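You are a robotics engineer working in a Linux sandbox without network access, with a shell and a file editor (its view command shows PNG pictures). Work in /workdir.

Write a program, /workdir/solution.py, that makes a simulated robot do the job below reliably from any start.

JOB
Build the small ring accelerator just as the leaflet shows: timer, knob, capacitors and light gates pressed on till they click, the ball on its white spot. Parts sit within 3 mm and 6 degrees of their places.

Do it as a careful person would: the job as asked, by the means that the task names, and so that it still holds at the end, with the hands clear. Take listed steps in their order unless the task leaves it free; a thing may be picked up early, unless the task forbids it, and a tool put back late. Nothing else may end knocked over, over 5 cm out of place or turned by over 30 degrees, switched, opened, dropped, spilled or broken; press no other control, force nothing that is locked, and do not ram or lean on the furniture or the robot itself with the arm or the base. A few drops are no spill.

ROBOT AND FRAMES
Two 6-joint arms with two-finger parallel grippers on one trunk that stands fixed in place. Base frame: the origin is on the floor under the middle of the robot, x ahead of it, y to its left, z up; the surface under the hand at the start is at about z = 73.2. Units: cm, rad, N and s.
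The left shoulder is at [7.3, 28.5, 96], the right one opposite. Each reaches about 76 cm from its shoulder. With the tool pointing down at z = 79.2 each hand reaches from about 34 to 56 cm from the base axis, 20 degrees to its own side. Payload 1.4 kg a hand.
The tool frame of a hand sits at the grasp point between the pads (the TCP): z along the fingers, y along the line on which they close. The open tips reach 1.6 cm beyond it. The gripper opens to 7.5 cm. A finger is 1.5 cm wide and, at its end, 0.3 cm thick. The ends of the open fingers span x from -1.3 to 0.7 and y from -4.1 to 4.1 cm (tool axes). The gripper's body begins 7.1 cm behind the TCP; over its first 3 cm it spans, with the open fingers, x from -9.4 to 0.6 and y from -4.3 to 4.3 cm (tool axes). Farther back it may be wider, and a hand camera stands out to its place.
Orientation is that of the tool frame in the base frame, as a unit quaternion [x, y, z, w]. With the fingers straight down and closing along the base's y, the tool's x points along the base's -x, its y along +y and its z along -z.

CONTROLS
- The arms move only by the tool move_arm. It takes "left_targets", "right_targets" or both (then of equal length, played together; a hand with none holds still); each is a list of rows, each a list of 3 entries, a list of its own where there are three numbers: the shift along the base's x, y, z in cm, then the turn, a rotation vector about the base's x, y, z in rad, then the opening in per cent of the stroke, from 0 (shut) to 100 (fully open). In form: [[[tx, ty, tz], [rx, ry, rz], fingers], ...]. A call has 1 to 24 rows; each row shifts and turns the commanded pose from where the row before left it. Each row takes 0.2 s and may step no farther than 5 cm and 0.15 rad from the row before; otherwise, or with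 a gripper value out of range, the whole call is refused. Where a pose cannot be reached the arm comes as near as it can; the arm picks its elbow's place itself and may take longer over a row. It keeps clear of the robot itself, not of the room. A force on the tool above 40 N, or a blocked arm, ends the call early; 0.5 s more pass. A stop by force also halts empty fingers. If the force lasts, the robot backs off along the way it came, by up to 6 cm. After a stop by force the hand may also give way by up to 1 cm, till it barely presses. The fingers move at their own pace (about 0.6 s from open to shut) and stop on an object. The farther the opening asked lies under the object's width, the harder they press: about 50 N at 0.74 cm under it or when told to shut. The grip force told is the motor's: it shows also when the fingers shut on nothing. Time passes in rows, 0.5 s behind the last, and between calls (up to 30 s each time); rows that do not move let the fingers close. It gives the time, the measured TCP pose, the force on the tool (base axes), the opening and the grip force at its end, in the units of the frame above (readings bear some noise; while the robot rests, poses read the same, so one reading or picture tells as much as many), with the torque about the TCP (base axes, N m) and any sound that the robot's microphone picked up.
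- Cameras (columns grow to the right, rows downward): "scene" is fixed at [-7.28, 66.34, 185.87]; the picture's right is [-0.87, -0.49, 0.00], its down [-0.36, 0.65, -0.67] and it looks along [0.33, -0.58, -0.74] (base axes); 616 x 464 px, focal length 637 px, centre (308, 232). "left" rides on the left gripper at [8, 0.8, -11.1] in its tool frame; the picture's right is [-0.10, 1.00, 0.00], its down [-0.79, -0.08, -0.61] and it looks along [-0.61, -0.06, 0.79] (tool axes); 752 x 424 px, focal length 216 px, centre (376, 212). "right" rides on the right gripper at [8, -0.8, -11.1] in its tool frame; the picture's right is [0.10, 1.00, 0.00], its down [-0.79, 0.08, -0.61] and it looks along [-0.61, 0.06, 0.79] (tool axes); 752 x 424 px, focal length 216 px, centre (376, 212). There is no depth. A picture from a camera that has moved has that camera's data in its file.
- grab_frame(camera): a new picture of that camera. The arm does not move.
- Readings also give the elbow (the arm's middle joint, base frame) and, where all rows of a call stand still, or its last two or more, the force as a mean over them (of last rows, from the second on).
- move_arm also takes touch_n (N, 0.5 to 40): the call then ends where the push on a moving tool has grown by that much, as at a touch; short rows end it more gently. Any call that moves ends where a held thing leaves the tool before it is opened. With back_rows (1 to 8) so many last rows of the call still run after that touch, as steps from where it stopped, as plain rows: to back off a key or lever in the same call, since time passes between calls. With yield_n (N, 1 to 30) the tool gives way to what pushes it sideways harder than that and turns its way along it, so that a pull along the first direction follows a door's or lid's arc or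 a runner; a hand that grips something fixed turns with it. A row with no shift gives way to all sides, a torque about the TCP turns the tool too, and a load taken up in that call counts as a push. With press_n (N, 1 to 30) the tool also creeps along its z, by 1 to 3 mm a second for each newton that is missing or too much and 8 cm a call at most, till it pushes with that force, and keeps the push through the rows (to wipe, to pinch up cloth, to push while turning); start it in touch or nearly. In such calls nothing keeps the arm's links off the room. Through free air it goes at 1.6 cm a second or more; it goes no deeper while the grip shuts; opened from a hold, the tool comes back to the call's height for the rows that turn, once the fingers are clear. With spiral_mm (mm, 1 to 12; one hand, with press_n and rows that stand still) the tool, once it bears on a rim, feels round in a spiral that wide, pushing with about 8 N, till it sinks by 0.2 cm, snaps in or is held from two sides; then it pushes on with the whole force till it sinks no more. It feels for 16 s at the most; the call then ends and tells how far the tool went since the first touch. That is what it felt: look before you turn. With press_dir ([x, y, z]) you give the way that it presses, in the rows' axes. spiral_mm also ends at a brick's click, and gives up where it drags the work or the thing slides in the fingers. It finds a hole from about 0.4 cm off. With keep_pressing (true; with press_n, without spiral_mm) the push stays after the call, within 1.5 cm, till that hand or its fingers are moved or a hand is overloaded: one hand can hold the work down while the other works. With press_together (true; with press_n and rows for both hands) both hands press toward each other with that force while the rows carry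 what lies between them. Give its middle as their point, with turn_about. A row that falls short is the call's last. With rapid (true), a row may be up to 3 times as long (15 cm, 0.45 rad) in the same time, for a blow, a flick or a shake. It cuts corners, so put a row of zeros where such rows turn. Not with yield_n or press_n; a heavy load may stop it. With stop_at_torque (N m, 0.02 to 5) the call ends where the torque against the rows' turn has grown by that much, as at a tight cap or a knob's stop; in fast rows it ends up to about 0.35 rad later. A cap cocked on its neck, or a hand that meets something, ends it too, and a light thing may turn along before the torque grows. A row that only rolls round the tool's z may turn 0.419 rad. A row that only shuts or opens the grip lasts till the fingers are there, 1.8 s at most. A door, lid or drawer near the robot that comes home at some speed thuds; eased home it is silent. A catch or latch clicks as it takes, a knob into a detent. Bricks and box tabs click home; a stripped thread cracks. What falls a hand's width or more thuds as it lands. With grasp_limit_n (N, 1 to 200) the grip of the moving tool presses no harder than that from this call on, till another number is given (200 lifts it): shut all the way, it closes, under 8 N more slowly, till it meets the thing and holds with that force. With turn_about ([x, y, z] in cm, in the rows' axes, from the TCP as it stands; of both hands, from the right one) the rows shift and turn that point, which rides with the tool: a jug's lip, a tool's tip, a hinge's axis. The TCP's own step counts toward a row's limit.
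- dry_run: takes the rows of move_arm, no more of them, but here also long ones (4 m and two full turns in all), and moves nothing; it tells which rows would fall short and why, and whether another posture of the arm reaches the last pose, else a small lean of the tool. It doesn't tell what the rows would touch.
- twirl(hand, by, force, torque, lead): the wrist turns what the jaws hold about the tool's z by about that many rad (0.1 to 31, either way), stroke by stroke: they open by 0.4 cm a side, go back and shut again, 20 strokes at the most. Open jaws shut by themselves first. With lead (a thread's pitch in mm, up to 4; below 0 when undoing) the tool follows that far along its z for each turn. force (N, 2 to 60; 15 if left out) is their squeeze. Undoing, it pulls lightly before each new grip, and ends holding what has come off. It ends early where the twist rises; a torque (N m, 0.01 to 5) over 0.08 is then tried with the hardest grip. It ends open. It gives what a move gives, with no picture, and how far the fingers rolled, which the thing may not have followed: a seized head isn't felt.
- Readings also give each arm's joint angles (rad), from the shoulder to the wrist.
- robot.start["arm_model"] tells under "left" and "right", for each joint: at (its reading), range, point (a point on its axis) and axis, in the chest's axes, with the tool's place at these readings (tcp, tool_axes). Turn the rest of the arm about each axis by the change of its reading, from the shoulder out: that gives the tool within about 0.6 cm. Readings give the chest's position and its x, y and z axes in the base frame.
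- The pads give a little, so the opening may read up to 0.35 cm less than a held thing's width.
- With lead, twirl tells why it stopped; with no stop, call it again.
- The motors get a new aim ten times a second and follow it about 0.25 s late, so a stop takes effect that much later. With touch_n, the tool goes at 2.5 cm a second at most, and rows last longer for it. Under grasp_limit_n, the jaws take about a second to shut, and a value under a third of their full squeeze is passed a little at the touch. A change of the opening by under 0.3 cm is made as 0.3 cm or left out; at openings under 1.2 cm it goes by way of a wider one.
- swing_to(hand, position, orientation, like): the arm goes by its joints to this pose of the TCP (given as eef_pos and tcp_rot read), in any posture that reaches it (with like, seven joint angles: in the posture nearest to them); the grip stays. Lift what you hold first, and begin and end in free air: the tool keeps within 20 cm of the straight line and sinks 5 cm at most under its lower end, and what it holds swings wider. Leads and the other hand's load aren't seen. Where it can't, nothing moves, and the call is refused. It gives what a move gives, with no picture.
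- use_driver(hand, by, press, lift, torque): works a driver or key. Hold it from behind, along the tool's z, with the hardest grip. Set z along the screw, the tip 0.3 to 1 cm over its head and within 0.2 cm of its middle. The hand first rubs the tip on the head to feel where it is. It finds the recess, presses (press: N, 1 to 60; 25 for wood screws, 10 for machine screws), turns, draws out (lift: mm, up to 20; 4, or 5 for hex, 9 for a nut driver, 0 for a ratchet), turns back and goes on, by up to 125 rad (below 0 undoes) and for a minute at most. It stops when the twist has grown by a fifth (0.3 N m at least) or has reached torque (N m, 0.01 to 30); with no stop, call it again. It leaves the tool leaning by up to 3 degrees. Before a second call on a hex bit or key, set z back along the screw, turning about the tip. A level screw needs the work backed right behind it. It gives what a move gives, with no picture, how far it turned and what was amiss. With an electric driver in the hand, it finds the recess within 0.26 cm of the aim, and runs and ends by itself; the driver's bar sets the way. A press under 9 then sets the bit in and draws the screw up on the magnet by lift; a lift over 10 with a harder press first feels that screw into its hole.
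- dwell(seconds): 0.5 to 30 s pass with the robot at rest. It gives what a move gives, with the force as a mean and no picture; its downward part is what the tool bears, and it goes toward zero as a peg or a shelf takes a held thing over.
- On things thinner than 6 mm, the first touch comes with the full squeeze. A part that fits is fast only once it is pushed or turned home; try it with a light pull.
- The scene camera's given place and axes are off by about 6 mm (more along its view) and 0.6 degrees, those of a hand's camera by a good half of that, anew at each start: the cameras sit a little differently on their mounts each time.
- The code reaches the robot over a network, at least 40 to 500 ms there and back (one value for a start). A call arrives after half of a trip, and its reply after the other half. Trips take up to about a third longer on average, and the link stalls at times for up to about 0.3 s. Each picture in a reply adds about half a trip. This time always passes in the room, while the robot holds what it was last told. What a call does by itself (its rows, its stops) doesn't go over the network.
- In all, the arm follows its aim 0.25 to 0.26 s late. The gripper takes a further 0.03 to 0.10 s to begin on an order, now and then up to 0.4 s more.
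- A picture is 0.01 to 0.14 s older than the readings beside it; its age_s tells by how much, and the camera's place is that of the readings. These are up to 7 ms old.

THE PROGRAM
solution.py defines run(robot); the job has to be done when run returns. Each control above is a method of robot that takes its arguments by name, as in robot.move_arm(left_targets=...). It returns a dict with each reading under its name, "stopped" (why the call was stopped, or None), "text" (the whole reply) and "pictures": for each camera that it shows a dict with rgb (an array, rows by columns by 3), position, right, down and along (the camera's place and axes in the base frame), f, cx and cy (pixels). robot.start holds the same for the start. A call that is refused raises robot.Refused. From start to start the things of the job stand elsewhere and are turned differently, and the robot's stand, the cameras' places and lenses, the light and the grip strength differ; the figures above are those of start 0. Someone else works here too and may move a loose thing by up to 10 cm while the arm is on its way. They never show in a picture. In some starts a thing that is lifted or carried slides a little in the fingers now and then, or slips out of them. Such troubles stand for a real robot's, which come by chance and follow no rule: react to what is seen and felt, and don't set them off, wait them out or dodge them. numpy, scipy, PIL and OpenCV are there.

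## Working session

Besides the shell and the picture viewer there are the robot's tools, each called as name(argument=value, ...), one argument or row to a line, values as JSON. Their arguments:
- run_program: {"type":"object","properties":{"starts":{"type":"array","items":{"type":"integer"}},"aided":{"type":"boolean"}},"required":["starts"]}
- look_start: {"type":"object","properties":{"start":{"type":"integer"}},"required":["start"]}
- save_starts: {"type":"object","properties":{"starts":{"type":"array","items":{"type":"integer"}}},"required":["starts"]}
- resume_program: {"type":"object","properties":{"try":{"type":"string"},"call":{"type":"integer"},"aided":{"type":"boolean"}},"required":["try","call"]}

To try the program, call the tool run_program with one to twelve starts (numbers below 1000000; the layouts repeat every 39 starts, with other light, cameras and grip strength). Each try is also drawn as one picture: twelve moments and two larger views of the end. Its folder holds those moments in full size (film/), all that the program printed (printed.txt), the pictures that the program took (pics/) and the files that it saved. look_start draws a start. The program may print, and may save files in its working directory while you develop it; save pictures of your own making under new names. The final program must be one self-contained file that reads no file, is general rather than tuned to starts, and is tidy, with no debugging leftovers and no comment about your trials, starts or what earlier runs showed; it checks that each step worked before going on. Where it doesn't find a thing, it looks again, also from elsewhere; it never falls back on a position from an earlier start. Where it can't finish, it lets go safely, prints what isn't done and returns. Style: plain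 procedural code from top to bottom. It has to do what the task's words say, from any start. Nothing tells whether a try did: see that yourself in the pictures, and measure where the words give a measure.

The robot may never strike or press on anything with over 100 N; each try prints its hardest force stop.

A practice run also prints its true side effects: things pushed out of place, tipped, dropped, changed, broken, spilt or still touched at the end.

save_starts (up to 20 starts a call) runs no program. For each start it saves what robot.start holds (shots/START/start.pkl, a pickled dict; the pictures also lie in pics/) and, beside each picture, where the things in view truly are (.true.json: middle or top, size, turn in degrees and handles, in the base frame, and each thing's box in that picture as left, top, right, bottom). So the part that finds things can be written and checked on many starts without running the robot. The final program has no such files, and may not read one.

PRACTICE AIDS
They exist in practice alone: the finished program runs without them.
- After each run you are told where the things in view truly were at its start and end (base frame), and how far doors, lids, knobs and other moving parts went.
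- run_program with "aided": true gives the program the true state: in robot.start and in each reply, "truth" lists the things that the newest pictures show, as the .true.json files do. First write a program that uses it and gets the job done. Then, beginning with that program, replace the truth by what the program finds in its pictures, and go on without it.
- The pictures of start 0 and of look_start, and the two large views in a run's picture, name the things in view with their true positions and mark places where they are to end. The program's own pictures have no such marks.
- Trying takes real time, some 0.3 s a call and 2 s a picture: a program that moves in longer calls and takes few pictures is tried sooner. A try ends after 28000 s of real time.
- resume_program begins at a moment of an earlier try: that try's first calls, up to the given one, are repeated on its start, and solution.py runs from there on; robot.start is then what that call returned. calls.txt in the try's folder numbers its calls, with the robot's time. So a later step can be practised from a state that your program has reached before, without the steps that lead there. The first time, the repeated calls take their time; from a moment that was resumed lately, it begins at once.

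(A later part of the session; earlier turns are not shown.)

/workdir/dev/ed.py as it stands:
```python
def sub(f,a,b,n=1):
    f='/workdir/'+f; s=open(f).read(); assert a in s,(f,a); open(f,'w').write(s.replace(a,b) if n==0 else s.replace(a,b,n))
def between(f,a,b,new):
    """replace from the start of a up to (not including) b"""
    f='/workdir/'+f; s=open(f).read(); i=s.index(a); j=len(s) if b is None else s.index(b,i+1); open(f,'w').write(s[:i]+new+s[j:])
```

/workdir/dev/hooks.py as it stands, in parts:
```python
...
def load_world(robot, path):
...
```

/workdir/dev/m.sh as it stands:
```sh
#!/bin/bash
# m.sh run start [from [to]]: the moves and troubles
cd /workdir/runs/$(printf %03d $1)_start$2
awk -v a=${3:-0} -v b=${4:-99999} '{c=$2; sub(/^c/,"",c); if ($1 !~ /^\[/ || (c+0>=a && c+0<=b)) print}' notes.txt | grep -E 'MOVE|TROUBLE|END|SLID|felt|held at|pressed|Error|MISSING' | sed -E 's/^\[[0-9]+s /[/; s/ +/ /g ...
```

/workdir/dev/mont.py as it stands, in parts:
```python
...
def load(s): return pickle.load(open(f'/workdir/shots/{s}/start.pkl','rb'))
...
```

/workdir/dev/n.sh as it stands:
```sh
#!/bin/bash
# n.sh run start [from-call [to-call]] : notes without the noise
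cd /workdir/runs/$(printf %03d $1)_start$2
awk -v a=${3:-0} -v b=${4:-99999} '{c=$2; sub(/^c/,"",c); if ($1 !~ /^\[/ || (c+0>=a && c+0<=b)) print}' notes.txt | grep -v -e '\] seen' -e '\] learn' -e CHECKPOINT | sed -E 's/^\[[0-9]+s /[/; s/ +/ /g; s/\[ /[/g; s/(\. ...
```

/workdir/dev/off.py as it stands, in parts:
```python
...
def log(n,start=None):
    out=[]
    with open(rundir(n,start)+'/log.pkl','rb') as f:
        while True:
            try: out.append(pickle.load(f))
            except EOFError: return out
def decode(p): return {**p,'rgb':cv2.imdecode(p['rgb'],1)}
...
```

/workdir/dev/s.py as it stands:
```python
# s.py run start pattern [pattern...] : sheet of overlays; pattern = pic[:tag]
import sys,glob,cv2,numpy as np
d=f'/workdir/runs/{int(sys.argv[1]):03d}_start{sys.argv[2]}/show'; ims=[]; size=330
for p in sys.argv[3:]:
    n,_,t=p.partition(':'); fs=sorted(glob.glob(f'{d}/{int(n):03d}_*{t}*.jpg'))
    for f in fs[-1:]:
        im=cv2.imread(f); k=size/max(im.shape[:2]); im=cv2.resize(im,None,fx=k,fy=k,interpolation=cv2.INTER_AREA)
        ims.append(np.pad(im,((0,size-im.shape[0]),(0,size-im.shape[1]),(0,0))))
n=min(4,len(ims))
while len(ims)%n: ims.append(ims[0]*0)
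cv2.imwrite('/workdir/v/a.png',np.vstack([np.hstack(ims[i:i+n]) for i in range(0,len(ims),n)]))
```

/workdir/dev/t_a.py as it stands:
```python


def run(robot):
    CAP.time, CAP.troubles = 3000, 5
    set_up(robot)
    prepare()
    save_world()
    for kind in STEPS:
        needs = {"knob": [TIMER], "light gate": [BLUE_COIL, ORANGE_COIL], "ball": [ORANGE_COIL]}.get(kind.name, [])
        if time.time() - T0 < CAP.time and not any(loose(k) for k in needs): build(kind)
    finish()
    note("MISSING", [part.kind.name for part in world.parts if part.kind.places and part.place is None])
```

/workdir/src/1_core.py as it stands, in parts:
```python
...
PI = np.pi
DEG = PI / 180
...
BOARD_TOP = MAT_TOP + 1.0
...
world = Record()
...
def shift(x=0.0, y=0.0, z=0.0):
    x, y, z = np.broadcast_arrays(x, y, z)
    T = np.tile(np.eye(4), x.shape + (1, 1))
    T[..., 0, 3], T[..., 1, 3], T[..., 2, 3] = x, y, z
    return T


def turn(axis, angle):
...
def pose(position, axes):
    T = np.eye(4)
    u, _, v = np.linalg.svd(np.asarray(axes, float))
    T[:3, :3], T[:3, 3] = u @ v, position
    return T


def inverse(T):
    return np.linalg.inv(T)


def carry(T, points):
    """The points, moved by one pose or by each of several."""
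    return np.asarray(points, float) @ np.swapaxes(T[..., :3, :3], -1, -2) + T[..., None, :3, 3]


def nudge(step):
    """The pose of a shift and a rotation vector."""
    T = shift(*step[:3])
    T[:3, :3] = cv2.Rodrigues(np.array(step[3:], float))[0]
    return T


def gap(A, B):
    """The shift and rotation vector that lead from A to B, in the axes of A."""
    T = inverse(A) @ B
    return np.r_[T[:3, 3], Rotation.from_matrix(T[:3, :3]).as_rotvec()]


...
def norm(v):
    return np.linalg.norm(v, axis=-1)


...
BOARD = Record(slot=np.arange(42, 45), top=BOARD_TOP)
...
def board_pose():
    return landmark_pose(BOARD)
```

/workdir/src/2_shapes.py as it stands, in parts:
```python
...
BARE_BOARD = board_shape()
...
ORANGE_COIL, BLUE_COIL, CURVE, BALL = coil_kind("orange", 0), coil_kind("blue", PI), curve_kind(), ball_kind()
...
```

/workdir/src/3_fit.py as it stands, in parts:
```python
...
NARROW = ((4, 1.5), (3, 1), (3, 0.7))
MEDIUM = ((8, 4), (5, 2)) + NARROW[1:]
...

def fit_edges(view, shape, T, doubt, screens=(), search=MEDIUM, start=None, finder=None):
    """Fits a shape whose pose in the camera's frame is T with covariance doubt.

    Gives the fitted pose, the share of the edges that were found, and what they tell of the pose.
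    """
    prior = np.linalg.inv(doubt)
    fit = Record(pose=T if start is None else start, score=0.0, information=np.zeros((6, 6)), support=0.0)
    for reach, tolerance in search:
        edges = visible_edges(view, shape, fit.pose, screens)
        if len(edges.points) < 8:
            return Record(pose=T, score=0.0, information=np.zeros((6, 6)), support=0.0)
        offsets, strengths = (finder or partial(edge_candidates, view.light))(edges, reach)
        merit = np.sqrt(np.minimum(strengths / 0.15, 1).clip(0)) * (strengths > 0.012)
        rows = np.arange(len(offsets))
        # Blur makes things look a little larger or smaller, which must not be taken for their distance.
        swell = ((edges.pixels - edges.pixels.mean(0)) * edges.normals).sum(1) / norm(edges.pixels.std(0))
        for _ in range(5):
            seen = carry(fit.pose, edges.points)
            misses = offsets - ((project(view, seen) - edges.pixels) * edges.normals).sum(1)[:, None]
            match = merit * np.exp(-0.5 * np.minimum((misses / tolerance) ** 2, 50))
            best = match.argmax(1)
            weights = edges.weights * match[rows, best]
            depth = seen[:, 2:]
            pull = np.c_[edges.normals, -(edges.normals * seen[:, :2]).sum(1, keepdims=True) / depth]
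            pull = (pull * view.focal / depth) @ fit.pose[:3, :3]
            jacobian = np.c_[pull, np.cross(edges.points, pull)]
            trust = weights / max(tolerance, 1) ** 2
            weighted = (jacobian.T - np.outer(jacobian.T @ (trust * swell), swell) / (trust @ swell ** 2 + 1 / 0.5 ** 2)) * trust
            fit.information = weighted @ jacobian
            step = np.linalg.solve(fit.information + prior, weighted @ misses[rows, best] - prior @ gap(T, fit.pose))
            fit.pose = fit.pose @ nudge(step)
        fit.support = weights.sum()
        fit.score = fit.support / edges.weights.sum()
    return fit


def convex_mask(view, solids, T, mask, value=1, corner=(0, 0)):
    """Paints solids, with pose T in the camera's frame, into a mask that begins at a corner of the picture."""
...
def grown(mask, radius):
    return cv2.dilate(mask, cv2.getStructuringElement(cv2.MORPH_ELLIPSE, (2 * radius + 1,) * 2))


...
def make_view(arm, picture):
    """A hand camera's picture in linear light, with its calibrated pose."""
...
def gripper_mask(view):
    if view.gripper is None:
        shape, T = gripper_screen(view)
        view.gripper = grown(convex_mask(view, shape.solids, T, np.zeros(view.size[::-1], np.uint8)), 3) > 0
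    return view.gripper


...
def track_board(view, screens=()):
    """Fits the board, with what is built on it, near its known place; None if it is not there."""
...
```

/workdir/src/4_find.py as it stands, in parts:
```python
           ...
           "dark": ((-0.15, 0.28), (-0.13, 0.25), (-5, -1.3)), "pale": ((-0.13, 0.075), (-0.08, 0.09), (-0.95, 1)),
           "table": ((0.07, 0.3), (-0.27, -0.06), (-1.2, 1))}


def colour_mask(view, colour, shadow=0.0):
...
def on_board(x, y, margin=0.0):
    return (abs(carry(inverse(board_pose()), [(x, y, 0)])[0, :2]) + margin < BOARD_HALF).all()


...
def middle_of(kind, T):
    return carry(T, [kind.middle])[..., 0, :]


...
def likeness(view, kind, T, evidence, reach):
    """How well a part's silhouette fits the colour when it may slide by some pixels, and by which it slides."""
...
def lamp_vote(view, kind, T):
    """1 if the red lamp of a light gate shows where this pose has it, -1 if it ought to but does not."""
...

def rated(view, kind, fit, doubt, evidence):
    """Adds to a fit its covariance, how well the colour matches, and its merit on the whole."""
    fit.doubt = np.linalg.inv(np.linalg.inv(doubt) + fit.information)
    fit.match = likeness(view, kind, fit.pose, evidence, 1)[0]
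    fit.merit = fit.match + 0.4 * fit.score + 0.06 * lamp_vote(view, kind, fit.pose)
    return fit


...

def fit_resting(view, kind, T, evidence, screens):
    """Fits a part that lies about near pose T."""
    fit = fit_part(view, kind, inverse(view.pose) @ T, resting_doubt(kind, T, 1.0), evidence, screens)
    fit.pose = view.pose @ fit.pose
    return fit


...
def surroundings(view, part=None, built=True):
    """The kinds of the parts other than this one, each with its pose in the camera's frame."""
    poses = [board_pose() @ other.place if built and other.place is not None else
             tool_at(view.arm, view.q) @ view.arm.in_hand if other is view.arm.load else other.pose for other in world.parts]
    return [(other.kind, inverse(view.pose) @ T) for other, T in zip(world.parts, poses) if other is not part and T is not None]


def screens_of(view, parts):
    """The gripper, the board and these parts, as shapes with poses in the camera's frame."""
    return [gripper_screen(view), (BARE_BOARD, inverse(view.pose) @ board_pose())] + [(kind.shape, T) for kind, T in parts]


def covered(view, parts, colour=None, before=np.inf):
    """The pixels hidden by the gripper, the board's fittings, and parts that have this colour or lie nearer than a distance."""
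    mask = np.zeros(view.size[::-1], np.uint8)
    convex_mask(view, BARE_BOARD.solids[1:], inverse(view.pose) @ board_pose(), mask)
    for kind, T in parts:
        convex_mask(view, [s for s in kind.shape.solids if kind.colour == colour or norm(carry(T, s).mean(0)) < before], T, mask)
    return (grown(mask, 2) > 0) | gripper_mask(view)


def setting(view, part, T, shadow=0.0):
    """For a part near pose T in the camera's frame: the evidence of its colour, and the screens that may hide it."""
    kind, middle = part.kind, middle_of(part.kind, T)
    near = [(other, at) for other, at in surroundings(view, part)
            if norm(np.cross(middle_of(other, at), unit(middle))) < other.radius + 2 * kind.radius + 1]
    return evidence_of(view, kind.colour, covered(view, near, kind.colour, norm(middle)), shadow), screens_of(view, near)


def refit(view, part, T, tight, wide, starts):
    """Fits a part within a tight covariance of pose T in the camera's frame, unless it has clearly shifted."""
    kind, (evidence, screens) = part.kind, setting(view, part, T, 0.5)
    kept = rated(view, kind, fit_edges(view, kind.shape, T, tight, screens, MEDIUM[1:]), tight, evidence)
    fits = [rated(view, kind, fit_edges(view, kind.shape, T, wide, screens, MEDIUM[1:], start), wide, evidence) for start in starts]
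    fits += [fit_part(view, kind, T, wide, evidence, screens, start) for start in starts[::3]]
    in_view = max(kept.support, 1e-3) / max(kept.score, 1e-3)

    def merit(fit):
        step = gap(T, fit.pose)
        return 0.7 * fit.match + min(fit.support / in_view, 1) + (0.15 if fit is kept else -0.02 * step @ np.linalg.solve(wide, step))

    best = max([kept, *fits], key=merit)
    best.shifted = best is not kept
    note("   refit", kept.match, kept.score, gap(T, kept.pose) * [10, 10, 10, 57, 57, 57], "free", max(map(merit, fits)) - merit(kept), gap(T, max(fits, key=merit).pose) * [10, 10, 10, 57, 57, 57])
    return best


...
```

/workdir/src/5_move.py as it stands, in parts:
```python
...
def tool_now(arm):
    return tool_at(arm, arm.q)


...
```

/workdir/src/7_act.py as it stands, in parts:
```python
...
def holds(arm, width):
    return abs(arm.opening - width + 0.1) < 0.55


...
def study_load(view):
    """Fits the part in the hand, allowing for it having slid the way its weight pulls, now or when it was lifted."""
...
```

```bash
cd /workdir; for s in 45 55 58; do echo == $s; dev/m.sh 13 $s | head -70; done
```

```text
== 45
[c51 p23] MOVE capacitor right [41.4 -30.8] 4.0 1.0 to [39.8 -32.9] False 7.7
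[c71 p26] MOVE capacitor right [40.7 -31.4] 4.0 1.0 to [35.1 -53.1] False 5.3
[c93 p29] MOVE capacitor right [35.5 -53.0] 2.2 1.0 to [35.3 0.2] True 0.5
[c116 p33] held at [0.0 -0.2 -4.6]
[c121 p33] felt [-0.3 -0.1 -7.1]
[c134 p35] held at [-0.5 -0.1 -5.8]
[c139 p35] felt [-0.4 -0.4 -6.2]
[c155 p37] held at [-0.3 -0.2 -5.7]
[c160 p37] felt [0.0 -0.1 -6.9]
[c171 p39] held at [-0.3 -0.1 -5.1]
[c176 p39] felt [0.4 -0.5 -6.6]
[c180 p40] TROUBLE the part does not go onto its place
[c196 p41] MOVE capacitor right [42.6 -53.4] 4.0 1.0 to [24.9 -52.2] False 7.6
[c216 p44] MOVE capacitor right [24.9 -53.8] 4.0 1.0 to [39.3 -52.3] False 5.3
[c225 p47] SLID [3.1 -0.2 1.7 0.1 -5.3 0.0]
[c236 p47] MOVE capacitor right [39.6 -52.4] 2.2 1.0 to [35.3 0.2] True 0.5
[c260 p51] held at [-0.7 -0.4 -4.1]
[c265 p51] felt [0.0 -0.9 -6.4]
[c282 p53] held at [-0.2 -0.3 -4.7]
[c287 p53] felt [-0.2 0.3 -6.2]
[c300 p55] held at [-0.4 -0.4 -6.0]
[c305 p55] felt [1.2 -0.3 -6.4]
[c325 p57] held at [0.2 -0.7 -4.8]
[c330 p57] felt [-0.1 0.0 -6.2]
[c334 p58] TROUBLE the part does not go onto its place
[c350 p59] MOVE capacitor right [40.7 -31.4] 4.0 1.0 to [35.3 0.2] True 0.8
[c372 p63] held at [-1.4 -0.7 -6.0]
[c377 p63] felt [-0.1 -0.4 -6.2]
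[c391 p65] held at [-0.2 -0.8 -4.8]
[c396 p65] felt [-0.7 0.0 -7.0]
[c398 p66] SLID [-6.3 0.6 -6.8 0.3 14.3 0.2]
[c410 p67] held at [-0.0 0.4 1.1]
[c419 p67] pressed False [3.3 0.9 8.0]
[c421 p68] SLID [3.4 0.0 2.9 0.1 -7.6 0.4]
[c439 p69] held at [-0.2 1. -1.8]
[c443 p69] pressed True [0.0 1.3 1.4]
[c449 p70] MOVE capacitor right [39.3 -52.3] 4.0 1.0 to [34.2 -14.9] True 0.8
[c468 p74] held at [-0.5 -0.2 -5.2]
[c473 p74] felt [-0.2 0.3 -5.7]
[c475 p75] SLID [1.3 0.2 5.4 -0.8 -2.2 0.1]
[c477 p76] SLID [-3.3 -0.2 -2.4 -0.1 10.4 -0.5]
[c485 p76] held at [-0.4 -0.6 -7.1]
[c490 p76] felt [-0.0 -0.6 -8.1]
[c508 p78] held at [-0.1 0.8 -5.6]
[c513 p78] felt [0.2 -0.7 -6.7]
[c515 p79] SLID [0.1 -0.1 0.8 -0.5 -2.4 0.5]
[c526 p80] held at [-0.6 -0.1 -8.6]
[c531 p80] felt [-0.3 0.5 -6.0]
[c533 p81] SLID [-4.3 0.0 0.0 0.5 7.5 -0.4]
[c535 p81] TROUBLE the part does not go onto its place
[c539 p82] SLID [6.2 0.1 -2.9 -0.1 -11.2 -0.2]
[c550 p82] MOVE capacitor right [39.3 -52.3] 4.0 1.0 to [34.2 -14.9] True 1.1
[c569 p86] held at [-0.2 -0.2 -5.7]
[c574 p86] felt [0.3 0.0 -7.0]
[c576 p87] SLID [-0.0 0.0 -0.1 0.2 1.9 -0.0]
[c586 p88] held at [-0.1 -0.0 -4.6]
[c591 p88] felt [-0.2 0.0 -6.0]
[c609 p90] held at [-1.1 -0.0 -5.4]
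[c614 p90] felt [-0.3 0.7 -6.0]
[c621 p92] SLID [1.1 -0.1 -1.5 -0.4 -2.7 -0.3]
[c631 p92] held at [-0.5 -0.1 -5.1]
[c636 p92] felt [-0.1 0.0 -6.7]
[c640 p93] TROUBLE the part does not go onto its place
[c655 p94] MOVE capacitor right [39.3 -52.3] 2.2 1.0 to [34.2 -14.9] True 1.5
[c678 p98] held at [-0.9 -0.0 -3.6]
[c683 p98] felt [0.0 0.2 -6.1]
[c696 p100] held at [-0.0 0.1 -5.8]
[c701 p100] felt [-0.5 0.1 -6.5]
[c718 p102] held at [-0.0 -0.6 -6.2]
[c723 p102] felt [-0.0 0.0 -6.8]
== 55
[c49 p23] MOVE capacitor right [45.6 -27.5] 4.0 1.0 to [34.3 -25.2] False 7.7
[c53 p25] MOVE capacitor right [45.4 -28.0] 4.0 1.0 to [31.7 -12.9] False 4.7
[c75 p28] MOVE capacitor left [31.8 -13.1] 2.2 1.0 to [36.7 6.0] True 0.6
[c102 p32] held at [0.4 0.3 -3.8]
[c107 p32] felt [0.7 -0.4 -7.5]
[c121 p34] held at [-0.1 -0.0 -5.5]
[c131 p34] felt [-0.1 0.0 -3.7]
[c140 p36] SLID [-0.0 -2.4 1.9 -5.9 0.1 0.3]
[c151 p36] held at [-0.4 1.4 -3.1]
[c156 p36] felt [-0.4 -0.0 -9.0]
[c169 p38] held at [-0.3 0.5 -5.3]
[c174 p38] felt [-0.6 0.5 -6.7]
[c176 p39] SLID [0.4 -1.5 -0.8 -5.7 -0.4 1.4]
[c178 p39] TROUBLE the part does not go onto its place
[c194 p40] MOVE capacitor right [65.2 -36.5] 4.0 1.0 to [33.9 -29.2] False 8.5
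[c218 p43] MOVE capacitor right [33.9 -30.9] 4.0 1.0 to [34.5 -26.9] False 5.7
[c240 p46] MOVE capacitor right [35.4 -26.2] 4.0 1.0 to [36.7 6.0] True 0.9
[c260 p50] held at [-0.5 0.1 -5.6]
[c265 p50] felt [0.6 -1.2 -6.4]
[c278 p52] held at [-0.0 -0.2 -6.8]
[c283 p52] felt [-0.4 -0.5 -7.3]
[c296 p54] held at [-0.0 0.4 -4.3]
[c301 p54] felt [-0.0 0.2 -6.2]
[c314 p56] held at [0.1 0.2 -7.5]
[c319 p56] felt [-0.7 -0.3 -8.4]
[c323 p57] TROUBLE the part does not go onto its place
[c339 p58] MOVE capacitor left [28.5 -9.8] 2.2 1.0 to [36.7 6.0] True 0.8
[c366 p62] held at [-0.2 -0.2 -4.8]
[c371 p62] felt [0.5 0.4 -6.2]
[c385 p64] held at [-0.3 -0.7 -5.2]
[c390 p64] felt [-0.4 -0.2 -6.0]
[c392 p65] SLID [0.2 -0.3 0.8 1.1 0.1 0.6]
[c407 p66] held at [-0.4 0.4 -5.1]
[c412 p66] felt [-0.6 -0.0 -6.1]
[c425 p68] held at [-1.3 0.5 -6.8]
[c430 p68] felt [0.8 0.0 -6.1]
[c434 p69] TROUBLE the part does not go onto its place
[c450 p70] MOVE capacitor right [32.2 -12.9] 2.2 1.0 to [36.7 6.0] True 1.5
[c470 p74] held at [-0.7 -0.7 -7.4]
[c475 p74] felt [0.7 -0.8 -7.1]
[c487 p76] held at [-0.3 -0.7 -6.1]
[c492 p76] felt [0.2 -1.9 -8.5]
[c501 p78] held at [-0.6 -0.6 -6.3]
[c506 p78] felt [0.8 -0.7 -10.0]
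[c523 p80] held at [0.5 -0.6 -5.3]
[c528 p80] felt [0.0 -0.8 -6.2]
[c532 p81] TROUBLE the part does not go onto its place
[c549 p82] MOVE capacitor right [36.4 -9.9] 2.2 1.0 to [36.7 6.0] True 1.3
[c566 p86] held at [0.5 -1.0 -5.2]
[c571 p86] felt [-0.4 0.2 -7.1]
[c587 p88] held at [-0.6 -0.4 -5.9]
[c592 p88] felt [0.7 1.1 -7.1]
[c608 p90] held at [-0.0 0.0 -5.7]
[c613 p90] felt [-0.4 0.0 -7.6]
[c629 p92] held at [-0.3 0.3 -6.1]
[c634 p92] felt [1.7 -0.7 -7.0]
[c638 p93] TROUBLE the part does not go onto its place
[c653 p94] MOVE timer right [53.2 -14.7] 4.0 1.0 to [44.3 6.1] True 3.4
[c671 p98] held at [-1.5 -0.1 1.6]
[c678 p98] pressed True [-2.5 0.2 6.2]
[c684 p99] TROUBLE the board is not where it was
[c692 p102] MOVE timer left [44.5 6.0] 4.0 1.0 to [44.1 5.9] True 1.4
[c703 p105] TROUBLE the board is not where it was
[c705 p105] TROUBLE in recovery the arm has not arrived: None
[c727 p109] MOVE timer left [44.3 5.7] 6.4 1.0 to [44.3 5.8] True 1.9
[c738 p112] TROUBLE the board is not where it was
[c739 p112] TROUBLE in recovery there is no room to set the part down
[c761 p116] MOVE timer left [44.3 5.5] 4.0 1.0 to [44.5 5.6] True 2.0
[c772 p118] TROUBLE the fingers have not shut on the part
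[c776 p118] MOVE timer left [44.5 5.6] 4.0 1.0 to [44.5 5.6] True 2.0
== 58
[c52 p24] MOVE capacitor right [50.2 -56.8] 4.0 1.0 to [22.6 -67.1] False 7.7
[c57 p26] MOVE capacitor right [51.9 -51.3] 4.0 1.0 to [25.0 -70.3] False 7.6
[c79 p29] MOVE capacitor right [26.6 -69.5] 4.0 1.0 to [24.1 -66.3] False 5.3
[c100 p32] MOVE capacitor right [24.8 -66.3] 2.2 1.0 to [33.0 -21.9] True 0.5
[c123 p36] held at [0.0 0.2 -7.2]
[c128 p36] felt [0.6 0.4 -7.1]
[c143 p38] held at [0.1 0.9 -6.4]
[c148 p38] felt [-0.0 -0.1 -7.3]
[c160 p40] held at [0.1 0.0 -6.9]
[c165 p40] felt [0.4 0.4 -7.0]
[c176 p42] held at [-1. 0.2 -7.3]
[c181 p42] felt [-0.1 0.8 -7.5]
[c185 p43] TROUBLE the part does not go onto its place
[c200 p44] MOVE capacitor right [24.6 -78.3] 4.0 1.0 to [23.8 -70.9] False 7.8
[c222 p47] MOVE capacitor right [25.4 -70.1] 4.0 1.0 to [23.9 -66.3] False 5.3
[c244 p50] MOVE capacitor right [24.4 -66.4] 2.2 1.0 to [33.0 -21.9] True 0.5
[c268 p54] held at [-1.0 0.1 -4.8]
[c273 p54] felt [0.0 0.6 -6.8]
[c288 p56] held at [-1.1 -0.8 -4.9]
[c293 p56] felt [-0.5 0.2 -6.8]
[c305 p58] held at [-0.8 -0.5 -5.3]
[c310 p58] felt [-0.2 1.2 -6.5]
[c312 p59] SLID [-0.0 -0.3 0.6 1.3 -0.1 -0.2]
[c323 p60] held at [-0.1 0.0 -4.4]
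[c328 p60] felt [-0.2 0.4 -4.5]
[c332 p61] TROUBLE the part does not go onto its place
[c348 p62] MOVE capacitor right [30.6 0.1] 4.0 1.0 to [33.0 -21.9] True 0.8
[c367 p66] held at [-0.6 -1. -5.4]
[c372 p66] felt [0.2 0.4 -5.5]
[c374 p67] SLID [-1.8 0.2 2.5 -0.5 5.5 0.2]
[c389 p68] held at [-1.1 0.0 -6.4]
[c394 p68] felt [-0.4 0.8 -8.1]
[c406 p70] held at [-1.1 -0.8 -6.8]
[c411 p70] felt [0.0 0.4 -7.3]
[c423 p72] held at [-0.9 -0.2 -6.9]
[c428 p72] felt [-1.0 0.4 -7.5]
[c432 p73] TROUBLE the part does not go onto its place
[c448 p74] MOVE capacitor right [35.5 1.0] 4.0 1.0 to [33.0 -21.9] True 1.0
[c472 p78] held at [0.3 -0.2 -4.5]
[c477 p78] felt [0.1 0.2 -6.3]
[c479 p79] SLID [1.2 -0.2 1.1 -0.9 -4.1 -0.6]
[c493 p80] held at [0.6 0.4 -4.6]
[c498 p80] felt [-1.6 -0.6 -4.9]
[c500 p81] SLID [-0.2 0.2 1.1 -0.0 -1.1 0.2]
[c510 p82] held at [-1.3 0.0 -7.3]
[c515 p82] felt [-0.4 0.1 -7.2]
[c529 p84] held at [-1.1 -0.4 -6.9]
[c534 p84] felt [-0.5 -0.6 -7.8]
[c538 p85] TROUBLE the part does not go onto its place
[c553 p86] MOVE capacitor right [28.8 1.2] 4.0 1.0 to [33.0 -21.9] True 1.3
[c575 p90] held at [-1.1 -0.3 -5.0]
[c580 p90] felt [0.0 0.2 -6.3]
[c594 p92] held at [-1.0 -0.3 -3.1]
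[c599 p92] felt [0.1 -0.2 -5.6]
[c613 p94] held at [-0.4 1.0 -6.7]
[c618 p94] felt [0.0 -0.0 -4.5]
[c632 p96] held at [-0.9 0.3 -4.1]
[c637 p96] felt [-0.5 0.4 -6.5]
[c641 p97] TROUBLE the part does not go onto its place
[c656 p98] MOVE timer right [57.9 -59.3] 6.4 1.0 to [24.1 -66.3] False 5.5
[c679 p101] MOVE timer right [24.1 -66.2] 4.0 1.0 to [32.9 -29.5] True 0.8
[c692 p105] TROUBLE the board is not where it was
[c711 p107] MOVE timer right [25.3 11.8] 4.0 1.0 to [32.9 -29.5] True 1.8
[c730 p111] held at [-0.0 0.2 0.3]
[c731 p111] pressed True [-0.1 0.7 0.9]
[c737 p112] MOVE knob right [57.3 -67.8] 1.9 1.0 to [25.3 12.1] False 5.2
[c761 p115] MOVE knob right [25.7 12.7] 1.9 1.0 to [32.9 -31.5] True 1.0
[c785 p119] held at [-1.1 1.0 -9.5]
[c788 p119] felt [1.1 -0.5 -1.0]
[c791 p119] pressed True [-0.4 -0.7 1.0]
```

```bash
cd /workdir; python dev/s.py 13 45 65:hand 66:hand 67:hand 68:hand 74:hand 75:hand 76:hand 81:hand; dev/n.sh 13 45 385 445 | head -70
```

```text
[c385 p65] refit 0.5 0.6 [-0.2 -0.2 -3.1 -0.1 0.3 -0.3 ] free -0.0 [0.2 -0.3 -4.2 -0.1 0.4 -0.2]
[c385 p65] settle [0.6 -1.9 -2.5 -0.2 0.5 -0.7 ]
[c386 p65] lower [0.2 0.3 -10.1 0.0 0.1 -0.4 ] lag [0. 0. 0.] [-0.4 -0.1 -0.5]
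[c387 p65] lower [0.6 -0.8 -6.8 0.2 0.0 -0.1] lag [0.6 -0.8 0.2] [-1. -1.6 0.7]
[c388 p65] lower [-0.6 -0.1 -6.6 -0.2 -0.1 0.2] lag [-0.0 -0.9 -2.5] [0.9 2. 1.9]
[c389 p65] lower [-0.6 -0.2 -6.1 -0.2 -0.0 0.2] lag [-0.7 -1.1 -5.0] [-1. 1.8 2.8]
[c390 p65] lower [-0.7 -1.1 -6.1 -0.2 0.0 0.1] lag [-1.4 -2.2 -8.0] [0.4 -0.4 3.2]
[c391 p65] held at [-0.2 -0.8 -4.8 -0.0 0.1 -0.2] False
[c392 p65] circled 0.3 [0.3 -0.3 -6.7 -0.2 0.2 0. ] lag [-2.0 -2.5 -4.9] [0.4 1.6 2.7]
[c393 p65] circled 0.4 [-0.0 -0.4 -6.7 0.1 -0.0 -0.1 ] lag [-2.0 -2.9 -3.5] [-0.2 1.4 2.3]
[c394 p65] circled 0.5 [-0.3 0.6 -6.2 -0.2 -0.0 0.0] lag [-2.3 -2.3 -2.9 ] [-0.6 -0.7 1.1]
[c395 p65] circled 0.7 [1.0 -0.4 -6.4 0.1 0.1 0.1] lag [-1.3 -2.7 -3.7] [-3.9 -3.5 2.6]
[c396 p65] circled 0.8 [-0.7 0.0 -7.0 -0.2 -0.1 0.1] lag [-2.0 -2.7 -4.0] [1.3 1.5 1.6]
[c396 p65] felt [-0.7 0.0 -7.0 -0.2 -0.1 0.1] False [1.3 1.5 1.6]
[c398 p66] refit 0.6 0.5 [-0.3 0. -2.6 0.9 0.7 -1.8] free 0.1 [-6.3 0.6 -6.8 0.3 14.3 0.2]
[c398 p66] SLID [-6.3 0.6 -6.8 0.3 14.3 0.2]
[c398 p66] stuck [-0.0 -3.5 -3.6 13.5 -1.6 -0.2]
[c399 p66] rise [-0.2 0.2 -1.3 -0. 0. 0.1] lag [-0.2 0.1 3.6] [-0.8 0.6 0. ]
[c400 p66] rise [0.4 2.0 -11.9 0.2 -0.2 0.2] lag [0.2 2.2 4.4] [-2.8 -1.8 -0.4]
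[c400 p66] lower [0.4 -1.4 -15.6 13.8 -1.9 -0.0] lag [0. 0. 0.] [-2.8 -1.8 -0.4]
[c401 p66] lower [-0.7 -0.8 -13.1 -0.0 -0.1 0.1] lag [-0.7 -0.8 -1.7 ] [1.4 1.9 -1.9]
[c403 p67] refit 0.5 0.5 [0.2 -0.1 -0.1 -0.2 -0.1 0.2] free -0.1 [0.3 -0.2 -0.1 -0.4 -0.2 0.4]
[c403 p67] settle [0.7 1.3 -1.6 0.3 0.0 -0.0]
[c404 p67] lower [0.0 0.2 -11.5 -0.0 -0.0 -0.1] lag [0. 0. 0.] [1.8 1. -0.5]
[c405 p67] lower [-1.3 -1.1 -9.9 -0.3 0.2 -0.1] lag [-1.3 -1.1 -1.3] [-0.3 0.9 0. ]
[c406 p67] lower [0.9 0.0 -7.1 -0.2 0.1 -0.2] lag [-0.4 -1.0 -1.5] [1.1 0. -0.9]
[c407 p67] lower [0.8 0.9 -3.1 0.1 -0.2 0.2] lag [0.4 -0.1 -0.4] [-0.8 0. -0.2]
[c408 p67] lower [0.6 -0.0 0.5 0.1 -0.1 -0.2] lag [1.1 -0.1 0.1] [-1.4 -0.5 -0.7]
[c409 p67] lower [0.3 0.8 1.1 0.1 -0.2 -0.1 ] lag [0.7 0.7 -5.2] [-0.1 -0.5 3.4]
[c410 p67] held at [-0.0 0.4 1.1 0.0 -0.1 -0.1] False
[c410 p67] press [-0.0 0.4 1.1 0.0 -0.1 -0.1] lag [-0.8 0.6 -11.4] [-0.3 0.5 6.7]
[c411 p67] press [0.6 -0.1 1.1 0.0 -0.1 -0.1] lag [-0.1 0.0 -18.4] [-1.8 -1.9 9.8]
[c412 p67] press [1.0 -0.5 1.1 0.1 -0.0 -0.0] lag [0.2 -0.3 -25.4] [-2.7 -3.1 11.7]
[c413 p67] press [1.0 -0.5 1.5 -0.2 -0.1 0.2] lag [0.2 -0.3 -32.0] [0.2 -2.3 15. ]
[c414 p67] press [1.3 -0.3 2.3 -0.1 -0.2 0.1] lag [0.5 -0.1 -38.2] [-2.1 -3.3 18.7]
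[c415 p67] press [1.2 -0.2 2.0 -0.0 -0.2 0.1] lag [0.4 -0.0 -45.5] [-3.8 -5.8 20. ]
[c416 p67] press [1.4 -1.1 2.3 -0.2 -0.0 0.0] lag [0.6 -1. -52.2] [-3.8 -5.6 25.4]
[c417 p67] press [1.9 -0.6 3.1 -0.1 -0.1 0.0] lag [1.1 -0.5 -58.3] [-4.3 -6.1 28.2]
[c418 p67] press [1.5 -0.4 3.9 0.7 -0.1 0.3 ] lag [0.7 -0.3 -64.6] [-5.4 -7.6 30.4]
[c419 p67] pressed False [3.3 0.9 8.0 0.9 -0.5 0.2] [-5.2 -6.3 31.5]
[c421 p68] refit 0.6 0.6 [0.0 -0.0 -0.0 -0.2 0.0 0.2] free 0.0 [3.4 0.0 2.9 0.1 -7.6 0.4]
[c421 p68] SLID [3.4 0.0 2.9 0.1 -7.6 0.4]
[c421 p68] stuck [0.4 3.5 -0.8 -7.1 -0.0 0.5]
[c422 p68] rise [-0.0 -0.1 -1.1 0.0 -0.0 0. ] lag [-0.0 -0.1 3.8] [-1.2 -1.5 0. ]
[c423 p68] rise [1.8 1.8 -4.2 0.7 -0.7 0.0] lag [1.9 1.5 11.4] [-0.4 -0.4 -0.6]
[c427 p68] rise [0.9 0.9 -1.3 0.2 -0.2 0.0] lag [1. 0.9 3.6] [0. 0.1 -0.1]
[c428 p68] rise [-0.3 0.1 -11.6 -0.0 0.1 0.0] lag [0.6 1.0 3.8] [2. 2.3 -0.5]
[c428 p68] lower [2. 4.7 -16.2 -5.9 -0.7 0.9] lag [0. 0. 0.] [2. 2.3 -0.5]
[c429 p68] lower [-0.6 -1.2 -14.2 -0.0 0.2 -0.1 ] lag [-0.7 -1.2 -2.7] [-1.6 -3.8 -0.6]
[c430 p68] lower [-1.4 -1.3 -13.3 -0.2 0.3 0. ] lag [-2.2 -2.6 -4.5] [1.3 0.5 0.1]
[c432 p69] refit 0.5 0.6 [0.8 -0.4 -0.2 -0.6 -1.0 -0.5] free -0.0 [4.4 -0.0 -0.3 -0.4 -8.2 -0.4]
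[c432 p69] settle [1.6 -0.0 -0.4 -0.9 0.4 0.4]
[c433 p69] lower [0.6 0.0 -8.8 -0.0 -0.1 0.0] lag [0. 0. 0.] [-0.9 -1. -0.4]
[c434 p69] lower [0.2 -0.3 -6.5 0. -0.1 0.0] lag [0.2 -0.3 -0.7] [-0.5 -0.9 0.4]
[c435 p69] lower [-0.7 -0.7 -4.7 -0.1 -0.0 -0.0] lag [-0.5 -1.0 -1.8] [-0.4 0.4 -0.2]
[c436 p69] lower [0.0 -0.4 -2.4 -0.1 0.0 0.0] lag [-0.4 -1.4 -2.5] [2.7 2. -0.4]
[c437 p69] lower [-0.5 1.0 -2.2 0.2 0.3 0.0] lag [-1.0 -0.3 -5.3] [-0.9 1. 2.9]
[c438 p69] lower [0.3 0.4 -1.7 0.2 0.1 -0.1 ] lag [-0.7 0.1 -7.9] [-0.2 0.7 3.1]
[c439 p69] held at [-0.2 1. -1.8 0.2 0.1 0.0] False
[c439 p69] press [-0.2 1. -1.8 0.2 0.1 0.0] lag [-1.3 0.8 -13.9] [0.1 -0.2 7.5]
[c440 p69] press [-0.2 1. -1.8 0.2 0.1 0.0] lag [-1.3 0.8 -20.9] [-1. -0.7 7.1]
[c441 p69] press [0.0 0.8 -0.4 -0.0 0.0 -0.0] lag [-1.0 0.5 -26.5] [-1. -0.2 10.9]
[c442 p69] press [0.2 1.0 0.8 -0.0 0.0 -0.0] lag [-0.8 0.8 -32.2] [-1.3 0. 12.2]
[c443 p69] TEXT ['heard: snap', 'stopped in row 2 (right hand): the force on the tool passed its limit at 40 N (the readings are from after the stop); the commanded pose 
[c443 p69] pressed True [0.0 1.3 1.4 0.1 -0.0 -0.0] [0.6 0.6 -3.5]
```

View /workdir/v/a.png

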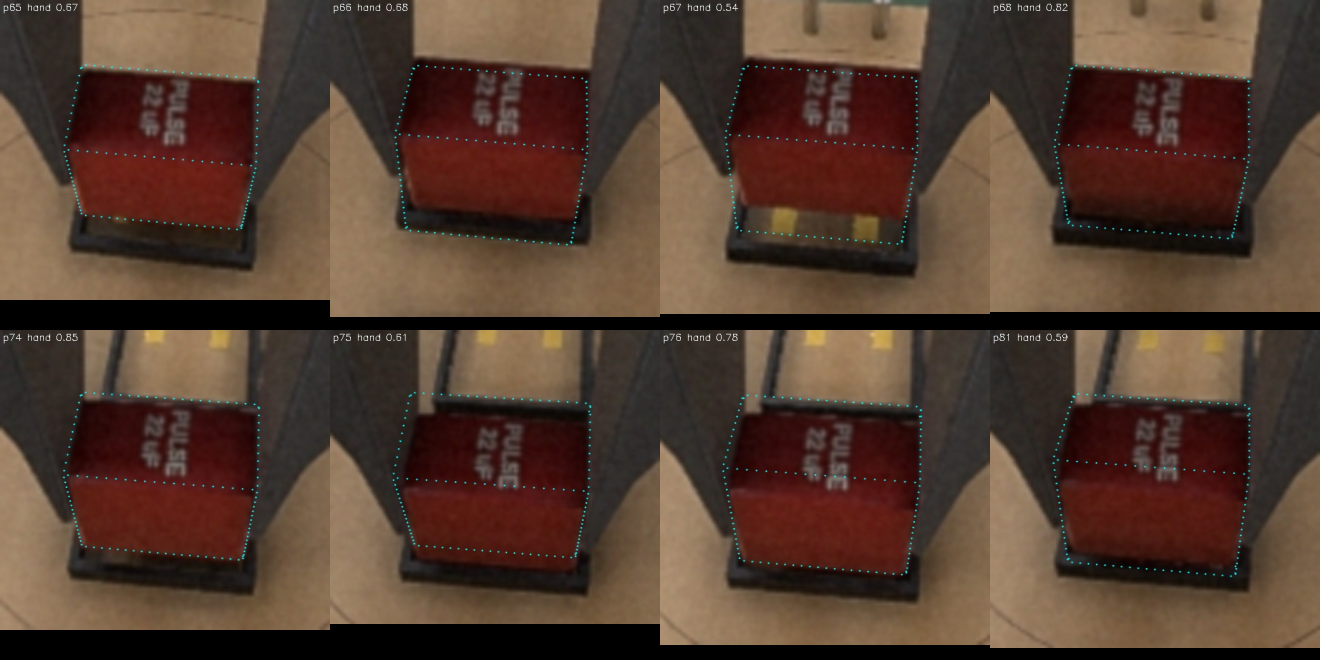

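```bash
cd /workdir/dev; cat > e1.py <<'EOF'
from ed import *
# --- swell
sub('src/3_fit.py','''def fit_edges(view, shape, T, doubt, screens=(), search=MEDIUM, start=None, finder=None):
    """Fits a shape whose pose in the camera's frame is T with covariance doubt.

    Gives the fitted pose, the share of the edges that were found, and what they tell of the pose.
    """
    prior = np.linalg.inv(doubt)
''','''def fit_edges(view, shape, T, doubt, screens=(), search=MEDIUM, start=None, finder=None, blur=0.0):
    """Fits a shape whose pose in the camera's frame is T with covariance doubt.

    Blur may swell or shrink it by so many pixels, which must not be taken for a change of distance.
    Gives the fitted pose, the share of the edges that were found, and what they tell of the pose.
    """
    prior, swell = np.linalg.inv(doubt), 0.0
''')
sub('src/3_fit.py','''        # Blur makes things look a little larger or smaller, which must not be taken for their distance.
        swell = ((edges''','''        outward = ((edges''')
sub('src/3_fit.py','''np.minimum((misses / tolerance) ** 2, 50))''','''np.minimum(((misses - swell * outward[:, None]) / tolerance) ** 2, 50))''')
between('src/3_fit.py','            weighted = (jacobian.T - np.outer','        fit.support =','''            swelling = blur ** 2 * trust * outward / (blur ** 2 * trust @ outward ** 2 + 1)
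            weighted = (jacobian.T - np.outer(jacobian.T @ swelling, outward)) * trust
            fit.information = weighted @ jacobian
            step = np.linalg.solve(fit.information + prior, weighted @ misses[rows, best] - prior @ gap(T, fit.pose))
            swell = swelling @ (misses[rows, best] - jacobian @ step)
            fit.pose = fit.pose @ nudge(step)
''')
between('src/4_find.py','def rated(','def fit_resting','''def fit_finely(view, kind, T, doubt, evidence, screens, search, start=None):
    """Fits a part's edges, and adds the covariance, how well the colour matches, and the merit on the whole."""
    fit = fit_edges(view, kind.shape, T, doubt, screens, search, start, blur=0.4)
    fit.doubt = np.linalg.inv(np.linalg.inv(doubt) + fit.information)
    fit.match = likeness(view, kind, fit.pose, evidence, 1)[0]
    fit.merit = fit.match + 0.4 * fit.score + 0.06 * lamp_vote(view, kind, fit.pose)
    return fit


def fit_part(view, kind, T, doubt, evidence, screens, start=None):
    """Fits a part near pose T in the camera's frame: roughly by its colour, then finely by its edges."""
    scale = view.focal / max(middle_of(kind, T)[2], 5)
    search = [(int(reach * scale) + 3, reach * scale / 2 + 1) for reach in (0.9, 0.4)]
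    rough = fit_edges(view, kind.shape, T, doubt, (), search, start, partial(colour_candidates, view, kind, evidence), 0.5)
    return fit_finely(view, kind, T, doubt, evidence, screens, NARROW, rough.pose)


''')
sub('src/4_find.py','''rated(view, kind, fit_edges(view, kind.shape, T, tight, screens, MEDIUM[1:]), tight, evidence)''','''fit_finely(view, kind, T, tight, evidence, screens, MEDIUM[1:])''')
sub('src/4_find.py','''rated(view, kind, fit_edges(view, kind.shape, T, wide, screens, MEDIUM[1:], start), wide, evidence)''','''fit_finely(view, kind, T, wide, evidence, screens, MEDIUM[1:], start)''')
between('src/4_find.py','def covered(','def setting(','''def covered(view, parts, colour=None, before=np.inf):
    """The pixels hidden by the gripper, and by fittings and parts that may have this colour or lie nearer than a distance."""
    mask = np.zeros(view.size[::-1], np.uint8)
    things = [(BARE_BOARD.solids[1:], colour in DULL, inverse(view.pose) @ board_pose())]
    for solids, alike, T in things + [(kind.shape.solids, kind.colour == colour, T) for kind, T in parts]:
        convex_mask(view, [solid for solid in solids if alike or norm(carry(T, solid).mean(0)) < before], T, mask)
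    return (grown(mask, 2) > 0) | gripper_mask(view)


''')
sub('src/4_find.py','''           "table": ((0.07, 0.3), (-0.27, -0.06), (-1.2, 1))}
''','''           "table": ((0.07, 0.3), (-0.27, -0.06), (-1.2, 1))}
DULL = ("grey", "dark", "pale")
''')
EOF
python e1.py; cd ..; ./mk.sh dev/t_a.py; cat dev/x8.py dev/x7.py | head -60; ls /tmp/prep*
```

```text
2382 solution.py
import pickle,numpy as np,collections
np.set_printoptions(precision=1,suppress=True,linewidth=200)
R=pickle.load(open('/tmp/res.pkl','rb'))
def run(wm,ws,wf,margin,verbose=False):
    T=collections.defaultdict(list)
    for k,c,id,F in R:
        m=[wm*f[0]+ws*f[1]-wf*f[3] for f in F]; m[0]+=margin; i=int(np.argmax(m)); e=F[i][4]
        T[k.split()[-1],c].append((i>0,np.hypot(e[0],e[1]),abs(e[2]),e[3]))
        if verbose and c==0 and i: print('false',k,id,e,round(m[i]-m[0],2))
    print(wm,ws,wf,margin)
    for k in ('timer','coil','gate','knob','ball'):
        print('  ',k.ljust(6),' | '.join('%3d%% xy %.1f/%.1f tilt %.0f/%.0f'%(100*np.mean([t[0] for t in T[k,c]]),*np.percentile([t[1] for t in T[k,c]],[50,90]),*np.percentile([t[3] for t in T[k,c]],[50,90])) for c in range(4)))
run(0,0,0,9); run(0.5,1,0.02,0.12,True); run(1,1,0.02,0.15,True)
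from off import *
import collections
S.note=lambda *a:None
D=pickle.load(open('/tmp/hand.pkl','rb'))
def hyp(v,arm,H,doubt):
    back,pads=inverse(calibration(arm)[1]),shift(z=1); kind=arm.load.kind
    downs=np.c_[[-arm.origin[2,:3],-(tool_now(arm)@H)[2,:3]],np.zeros((2,3))]; sl=downs.T@downs
    tight=doubt+0.1**2*sl
    wide=doubt+0.4**2*sl+restated(spread((0.1,0.04,0.1),np.array([1.5,6,1.5])*DEG),inverse(H)@pads)
    T=back@H; ev,sc=setting(v,arm.load,T,0.5)
    kept=rated(v,kind,fit_edges(v,kind.shape,T,tight,sc,MEDIUM[1:]),tight,ev)
    starts=[back@pads@turn('y',a*DEG)@inverse(pads)@H@nudge(d*downs.mean(0)) for a in (0,-9,9) for d in (0,0.3,0.6)]
    fits=[rated(v,kind,fit_edges(v,kind.shape,T,wide,sc,MEDIUM[1:],st),wide,ev) for st in starts]
    fits+=[fit_part(v,kind,T,wide,ev,sc,st) for st in starts[::3]]
    for f in fits: g=gap(T,f.pose); f.far=g@np.linalg.inv(wide)@g
    return kept,fits,kept.support/max(kept.score,1e-3)
res=[]; rng=np.random.default_rng(0)
for run,s,n,e,(H,doubt) in D:
    S.load_world(None,e['world']); arm=[a for a in world.arms if a.load is not None][0]; v=make_view(arm,decode(e['pictures'][arm.name])); kind=arm.load.kind
    mount=calibration(arm)[1]; foot=shift(*(kind.middle*[1,1,0]))
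    for case,(d,a) in enumerate(((0,0),(0.2,0),(0.5,0),(0.3,rng.choice([-8,8])))):
        if kind is BALL: a=0
        H1=shift(z=1)@turn('y',a*DEG)@shift(z=-1)@H@shift(*arm.origin[2,:3]*d)
        arm.in_hand=H1
        kept,fits,tot=hyp(v,arm,H1,doubt)
        def err(f):
            M=mount@f.pose; g=(M@foot)[:3,3]-(H@foot)[:3,3]
            return np.r_[g*10,0 if kind is BALL else np.degrees(np.arccos(min(1,M[:3,2]@H[:3,2])))]
        res.append((kind.name,case,(s,n),[(f.match,f.support/tot if tot else 0,f.score,getattr(f,'far',0),err(f)) for f in [kept]+fits]))
pickle.dump(res,open('/tmp/res.pkl','wb'))
/tmp/prep0.pkl
/tmp/prep15.pkl
/tmp/prep16.pkl
/tmp/prep19.pkl
/tmp/prep5.pkl
/tmp/prep6.pkl
/tmp/prep7.pkl
/tmp/prep8.pkl
```

```bash
cd /workdir/dev; cat > h.py <<'EOF'
# replay in-hand pictures: h.py run starts...
from off import *
import collections
S.note=lambda *a:None
def truth_pose(t): return shift(*t['centre'])@turn('z',t['yaw']*DEG)
run=int(sys.argv[1]); R=collections.defaultdict(list)
for s in map(int,sys.argv[2:]):
    L=log(run,s); n=0; key=None; out=[]
    for e in L[1:]:
        if e['call']!='grab_frame': continue
        n+=1
        if all(a['load'] is None for a in e['world']['arms']): continue
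        S.load_world(None,e['world']); arm=[a for a in world.arms if a.load is not None][0]
        if arm.name not in e['pictures'] or not holds(arm,arm.width): continue
        v=make_view(arm,decode(e['pictures'][arm.name])); kind=arm.load.kind
        if key is not None and np.allclose(key,arm.origin): arm.usual_hold,arm.hold_doubt,arm.in_hand=keep
        key=arm.origin; before=arm.usual_hold
        study_load(v); keep=arm.usual_hold,arm.hold_doubt,arm.in_hand
        slid_=arm.usual_hold is not before
        P=tool_now(arm)@arm.in_hand
        if slid_: out.append(f'p{n} {kind.name[:5]} SLID {(gap(before,arm.usual_hold)*[10,10,10,57,57,57]).round()}')
        if not on_board(*P[:2,3]): continue
        fit=track_board(v,screens_of(v,surroundings(v,built=False))[2:])
        if fit is None: out.append(f'p{n} NO BOARD'); continue
        B=v.pose@fit.pose; P=tool_now(arm)@arm.in_hand
        tb=[t for t in e['truth'] if 'board' in t['name']]
        c=np.concatenate(kind.shape.solids); w=carry(P,[(c.min(0)+c.max(0))/2])[0]
        tp=min(e['truth'],key=lambda t:norm(np.array(t['centre'])-w))
        if not tb or kind is CURVE or norm(np.array(tp['centre'])-w)>2.5: continue
        TB=truth_pose(tb[0]); TB[2,3]=BOARD_TOP
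        if (inverse(TB)@B)[0,0]<0: TB=TB@turn('z',PI)
        err=(carry(inverse(B),[w])[0]-carry(inverse(TB),[tp['centre']])[0])*10
        R[kind.name].append(np.r_[err,fit.score])
        if norm(err[:2])>2.5 or abs(err[2])>4: out.append(f'p{n} {kind.name[:5]} err {err.round(1)}')
    print(s,'; '.join(out))
for k,r in R.items(): r=np.array(r); print(k,len(r),'mean',r.mean(0),'sd',r.std(0),'min score',r[:,3].min().round(2))
EOF
python h.py 13 45 55 58 2 7 > /tmp/a.txt & python h.py 13 39 40 42 44 > /tmp/b.txt; wait; cat /tmp/a.txt /tmp/b.txt
```

```text
45 p66 capac SLID [-5.  0. -4.  0. 13.  0.]; p77 capac SLID [ 0. -0.  0. -1. -2.  1.]; p116 timer err [-0.2 -0.2 23.4]
55 p35 capac err [-0.   1.2 -4.9]; p36 capac err [-0.2 -0.4 -4.3]; p37 capac SLID [-0.  3.  1.  8.  1.  0.]; p38 capac err [-0.6  2.5 -2.5]; p40 capac SLID [ 0. -4.  1. -6. -1.  1.]; p65 capac SLID [ 0.  1. -0.  7. -0.  1.]; p67 capac SLID [0. 2. 0. 7. 0. 0.]; p87 capac SLID [-0. -0. -1. -5.  0.  0.]; p105 NO BOARD; p106 NO BOARD; p112 NO BOARD; p113 NO BOARD; p121 NO BOARD; p122 NO BOARD
58 p67 capac SLID [-2.  0.  3. -0.  5.  0.]; p74 capac SLID [ 0. -0. -2.  0. -5. -0.]; p81 capac SLID [ 1. -0.  2. -1. -4. -1.]; p83 capac SLID [-0.  0.  1. -0. -0. -0.]; p85 capac SLID [-1.  0.  3.  0. -2.  0.]; p85 capac err [ 3.1 -0.3  4.1]
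2 p29 capac SLID [ 2.  0. -1. -0.  8.  0.]; p123 track SLID [ 1. -1.  1.  0.  0.  3.]
7 p33 capac SLID [ 1.  1. -6.  2. -1. -0.]; p50 capac SLID [-0. -1. -0.  3. -0. -0.]; p87 capac SLID [-0. -1. -0.  2. -0.  0.]; p150 track SLID [ 1. -0. -0.  0.  1.  4.]; p155 track SLID [ 1.  2.  1.  2. -1.  3.]
capacitor 108 mean [-0.22  0.27 -1.43  0.8 ] sd [0.63 0.66 1.14 0.02] min score 0.76
timer 1 mean [-0.17 -0.18 23.35  0.73] sd [0. 0. 0. 0.] min score 0.73
blue coil 23 mean [-0.13 -0.3   0.18  0.73] sd [0.37 0.36 0.96 0.04] min score 0.65
orange coil 7 mean [ 0.89 -0.21 -0.51  0.67] sd [0.63 0.36 0.69 0.05] min score 0.62
39 p54 capac SLID [-1.  1. 12.  2.  1. -0.]; p54 capac err [ -0.4 -18.3   9. ]; p55 capac err [  0.1 -18.4   7.7]; p56 capac err [  0.3 -19.    8.5]; p57 capac err [ -0.  -18.7   7.7]; p58 capac err [  0.  -17.7   8.3]; p59 capac err [  0.1 -17.9   6.5]; p65 capac SLID [ 0. -0. -8. -0. -2.  0.]; p65 NO BOARD; p134 track SLID [ 1. -1.  1. -0.  0.  5.]; p148 track SLID [ 1.  0.  1. -0. -0. -5.]; p159 track SLID [ 1. -0. -0.  0.  0.  5.]
40 p27 capac SLID [ 1.  0.  0. -0. -4.  1.]; p90 timer SLID [-1.  1. -6.  1.  1. -0.]; p139 track SLID [ 1. -0. -0. -0. -0.  5.]
42 p79 capac SLID [ 1. -0. -7. -0. -1. -0.]; p87 timer err [ 0.6 -0.3 22.9]; p106 track SLID [ 1. -1. -0. -0.  0.  4.]
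44 p85 capac SLID [ 0. -0.  1. -0. -3.  0.]; p109 NO BOARD; p111 NO BOARD
capacitor 73 mean [-0.1  -1.2  -0.45  0.76] sd [0.49 5.17 2.65 0.03] min score 0.71
blue coil 6 mean [-0.37  0.03 -1.32  0.73] sd [0.52 0.5  0.24 0.04] min score 0.67
orange coil 7 mean [ 0.65  0.15 -0.39  0.71] sd [0.63 0.51 0.58 0.03] min score 0.64
timer 1 mean [ 0.64 -0.31 22.9   0.78] sd [0. 0. 0. 0.] min score 0.78
lock clip 6 mean [ 0.33 -0.17 -0.82  0.74] sd [0.29 0.49 0.92 0.02] min score 0.71
```

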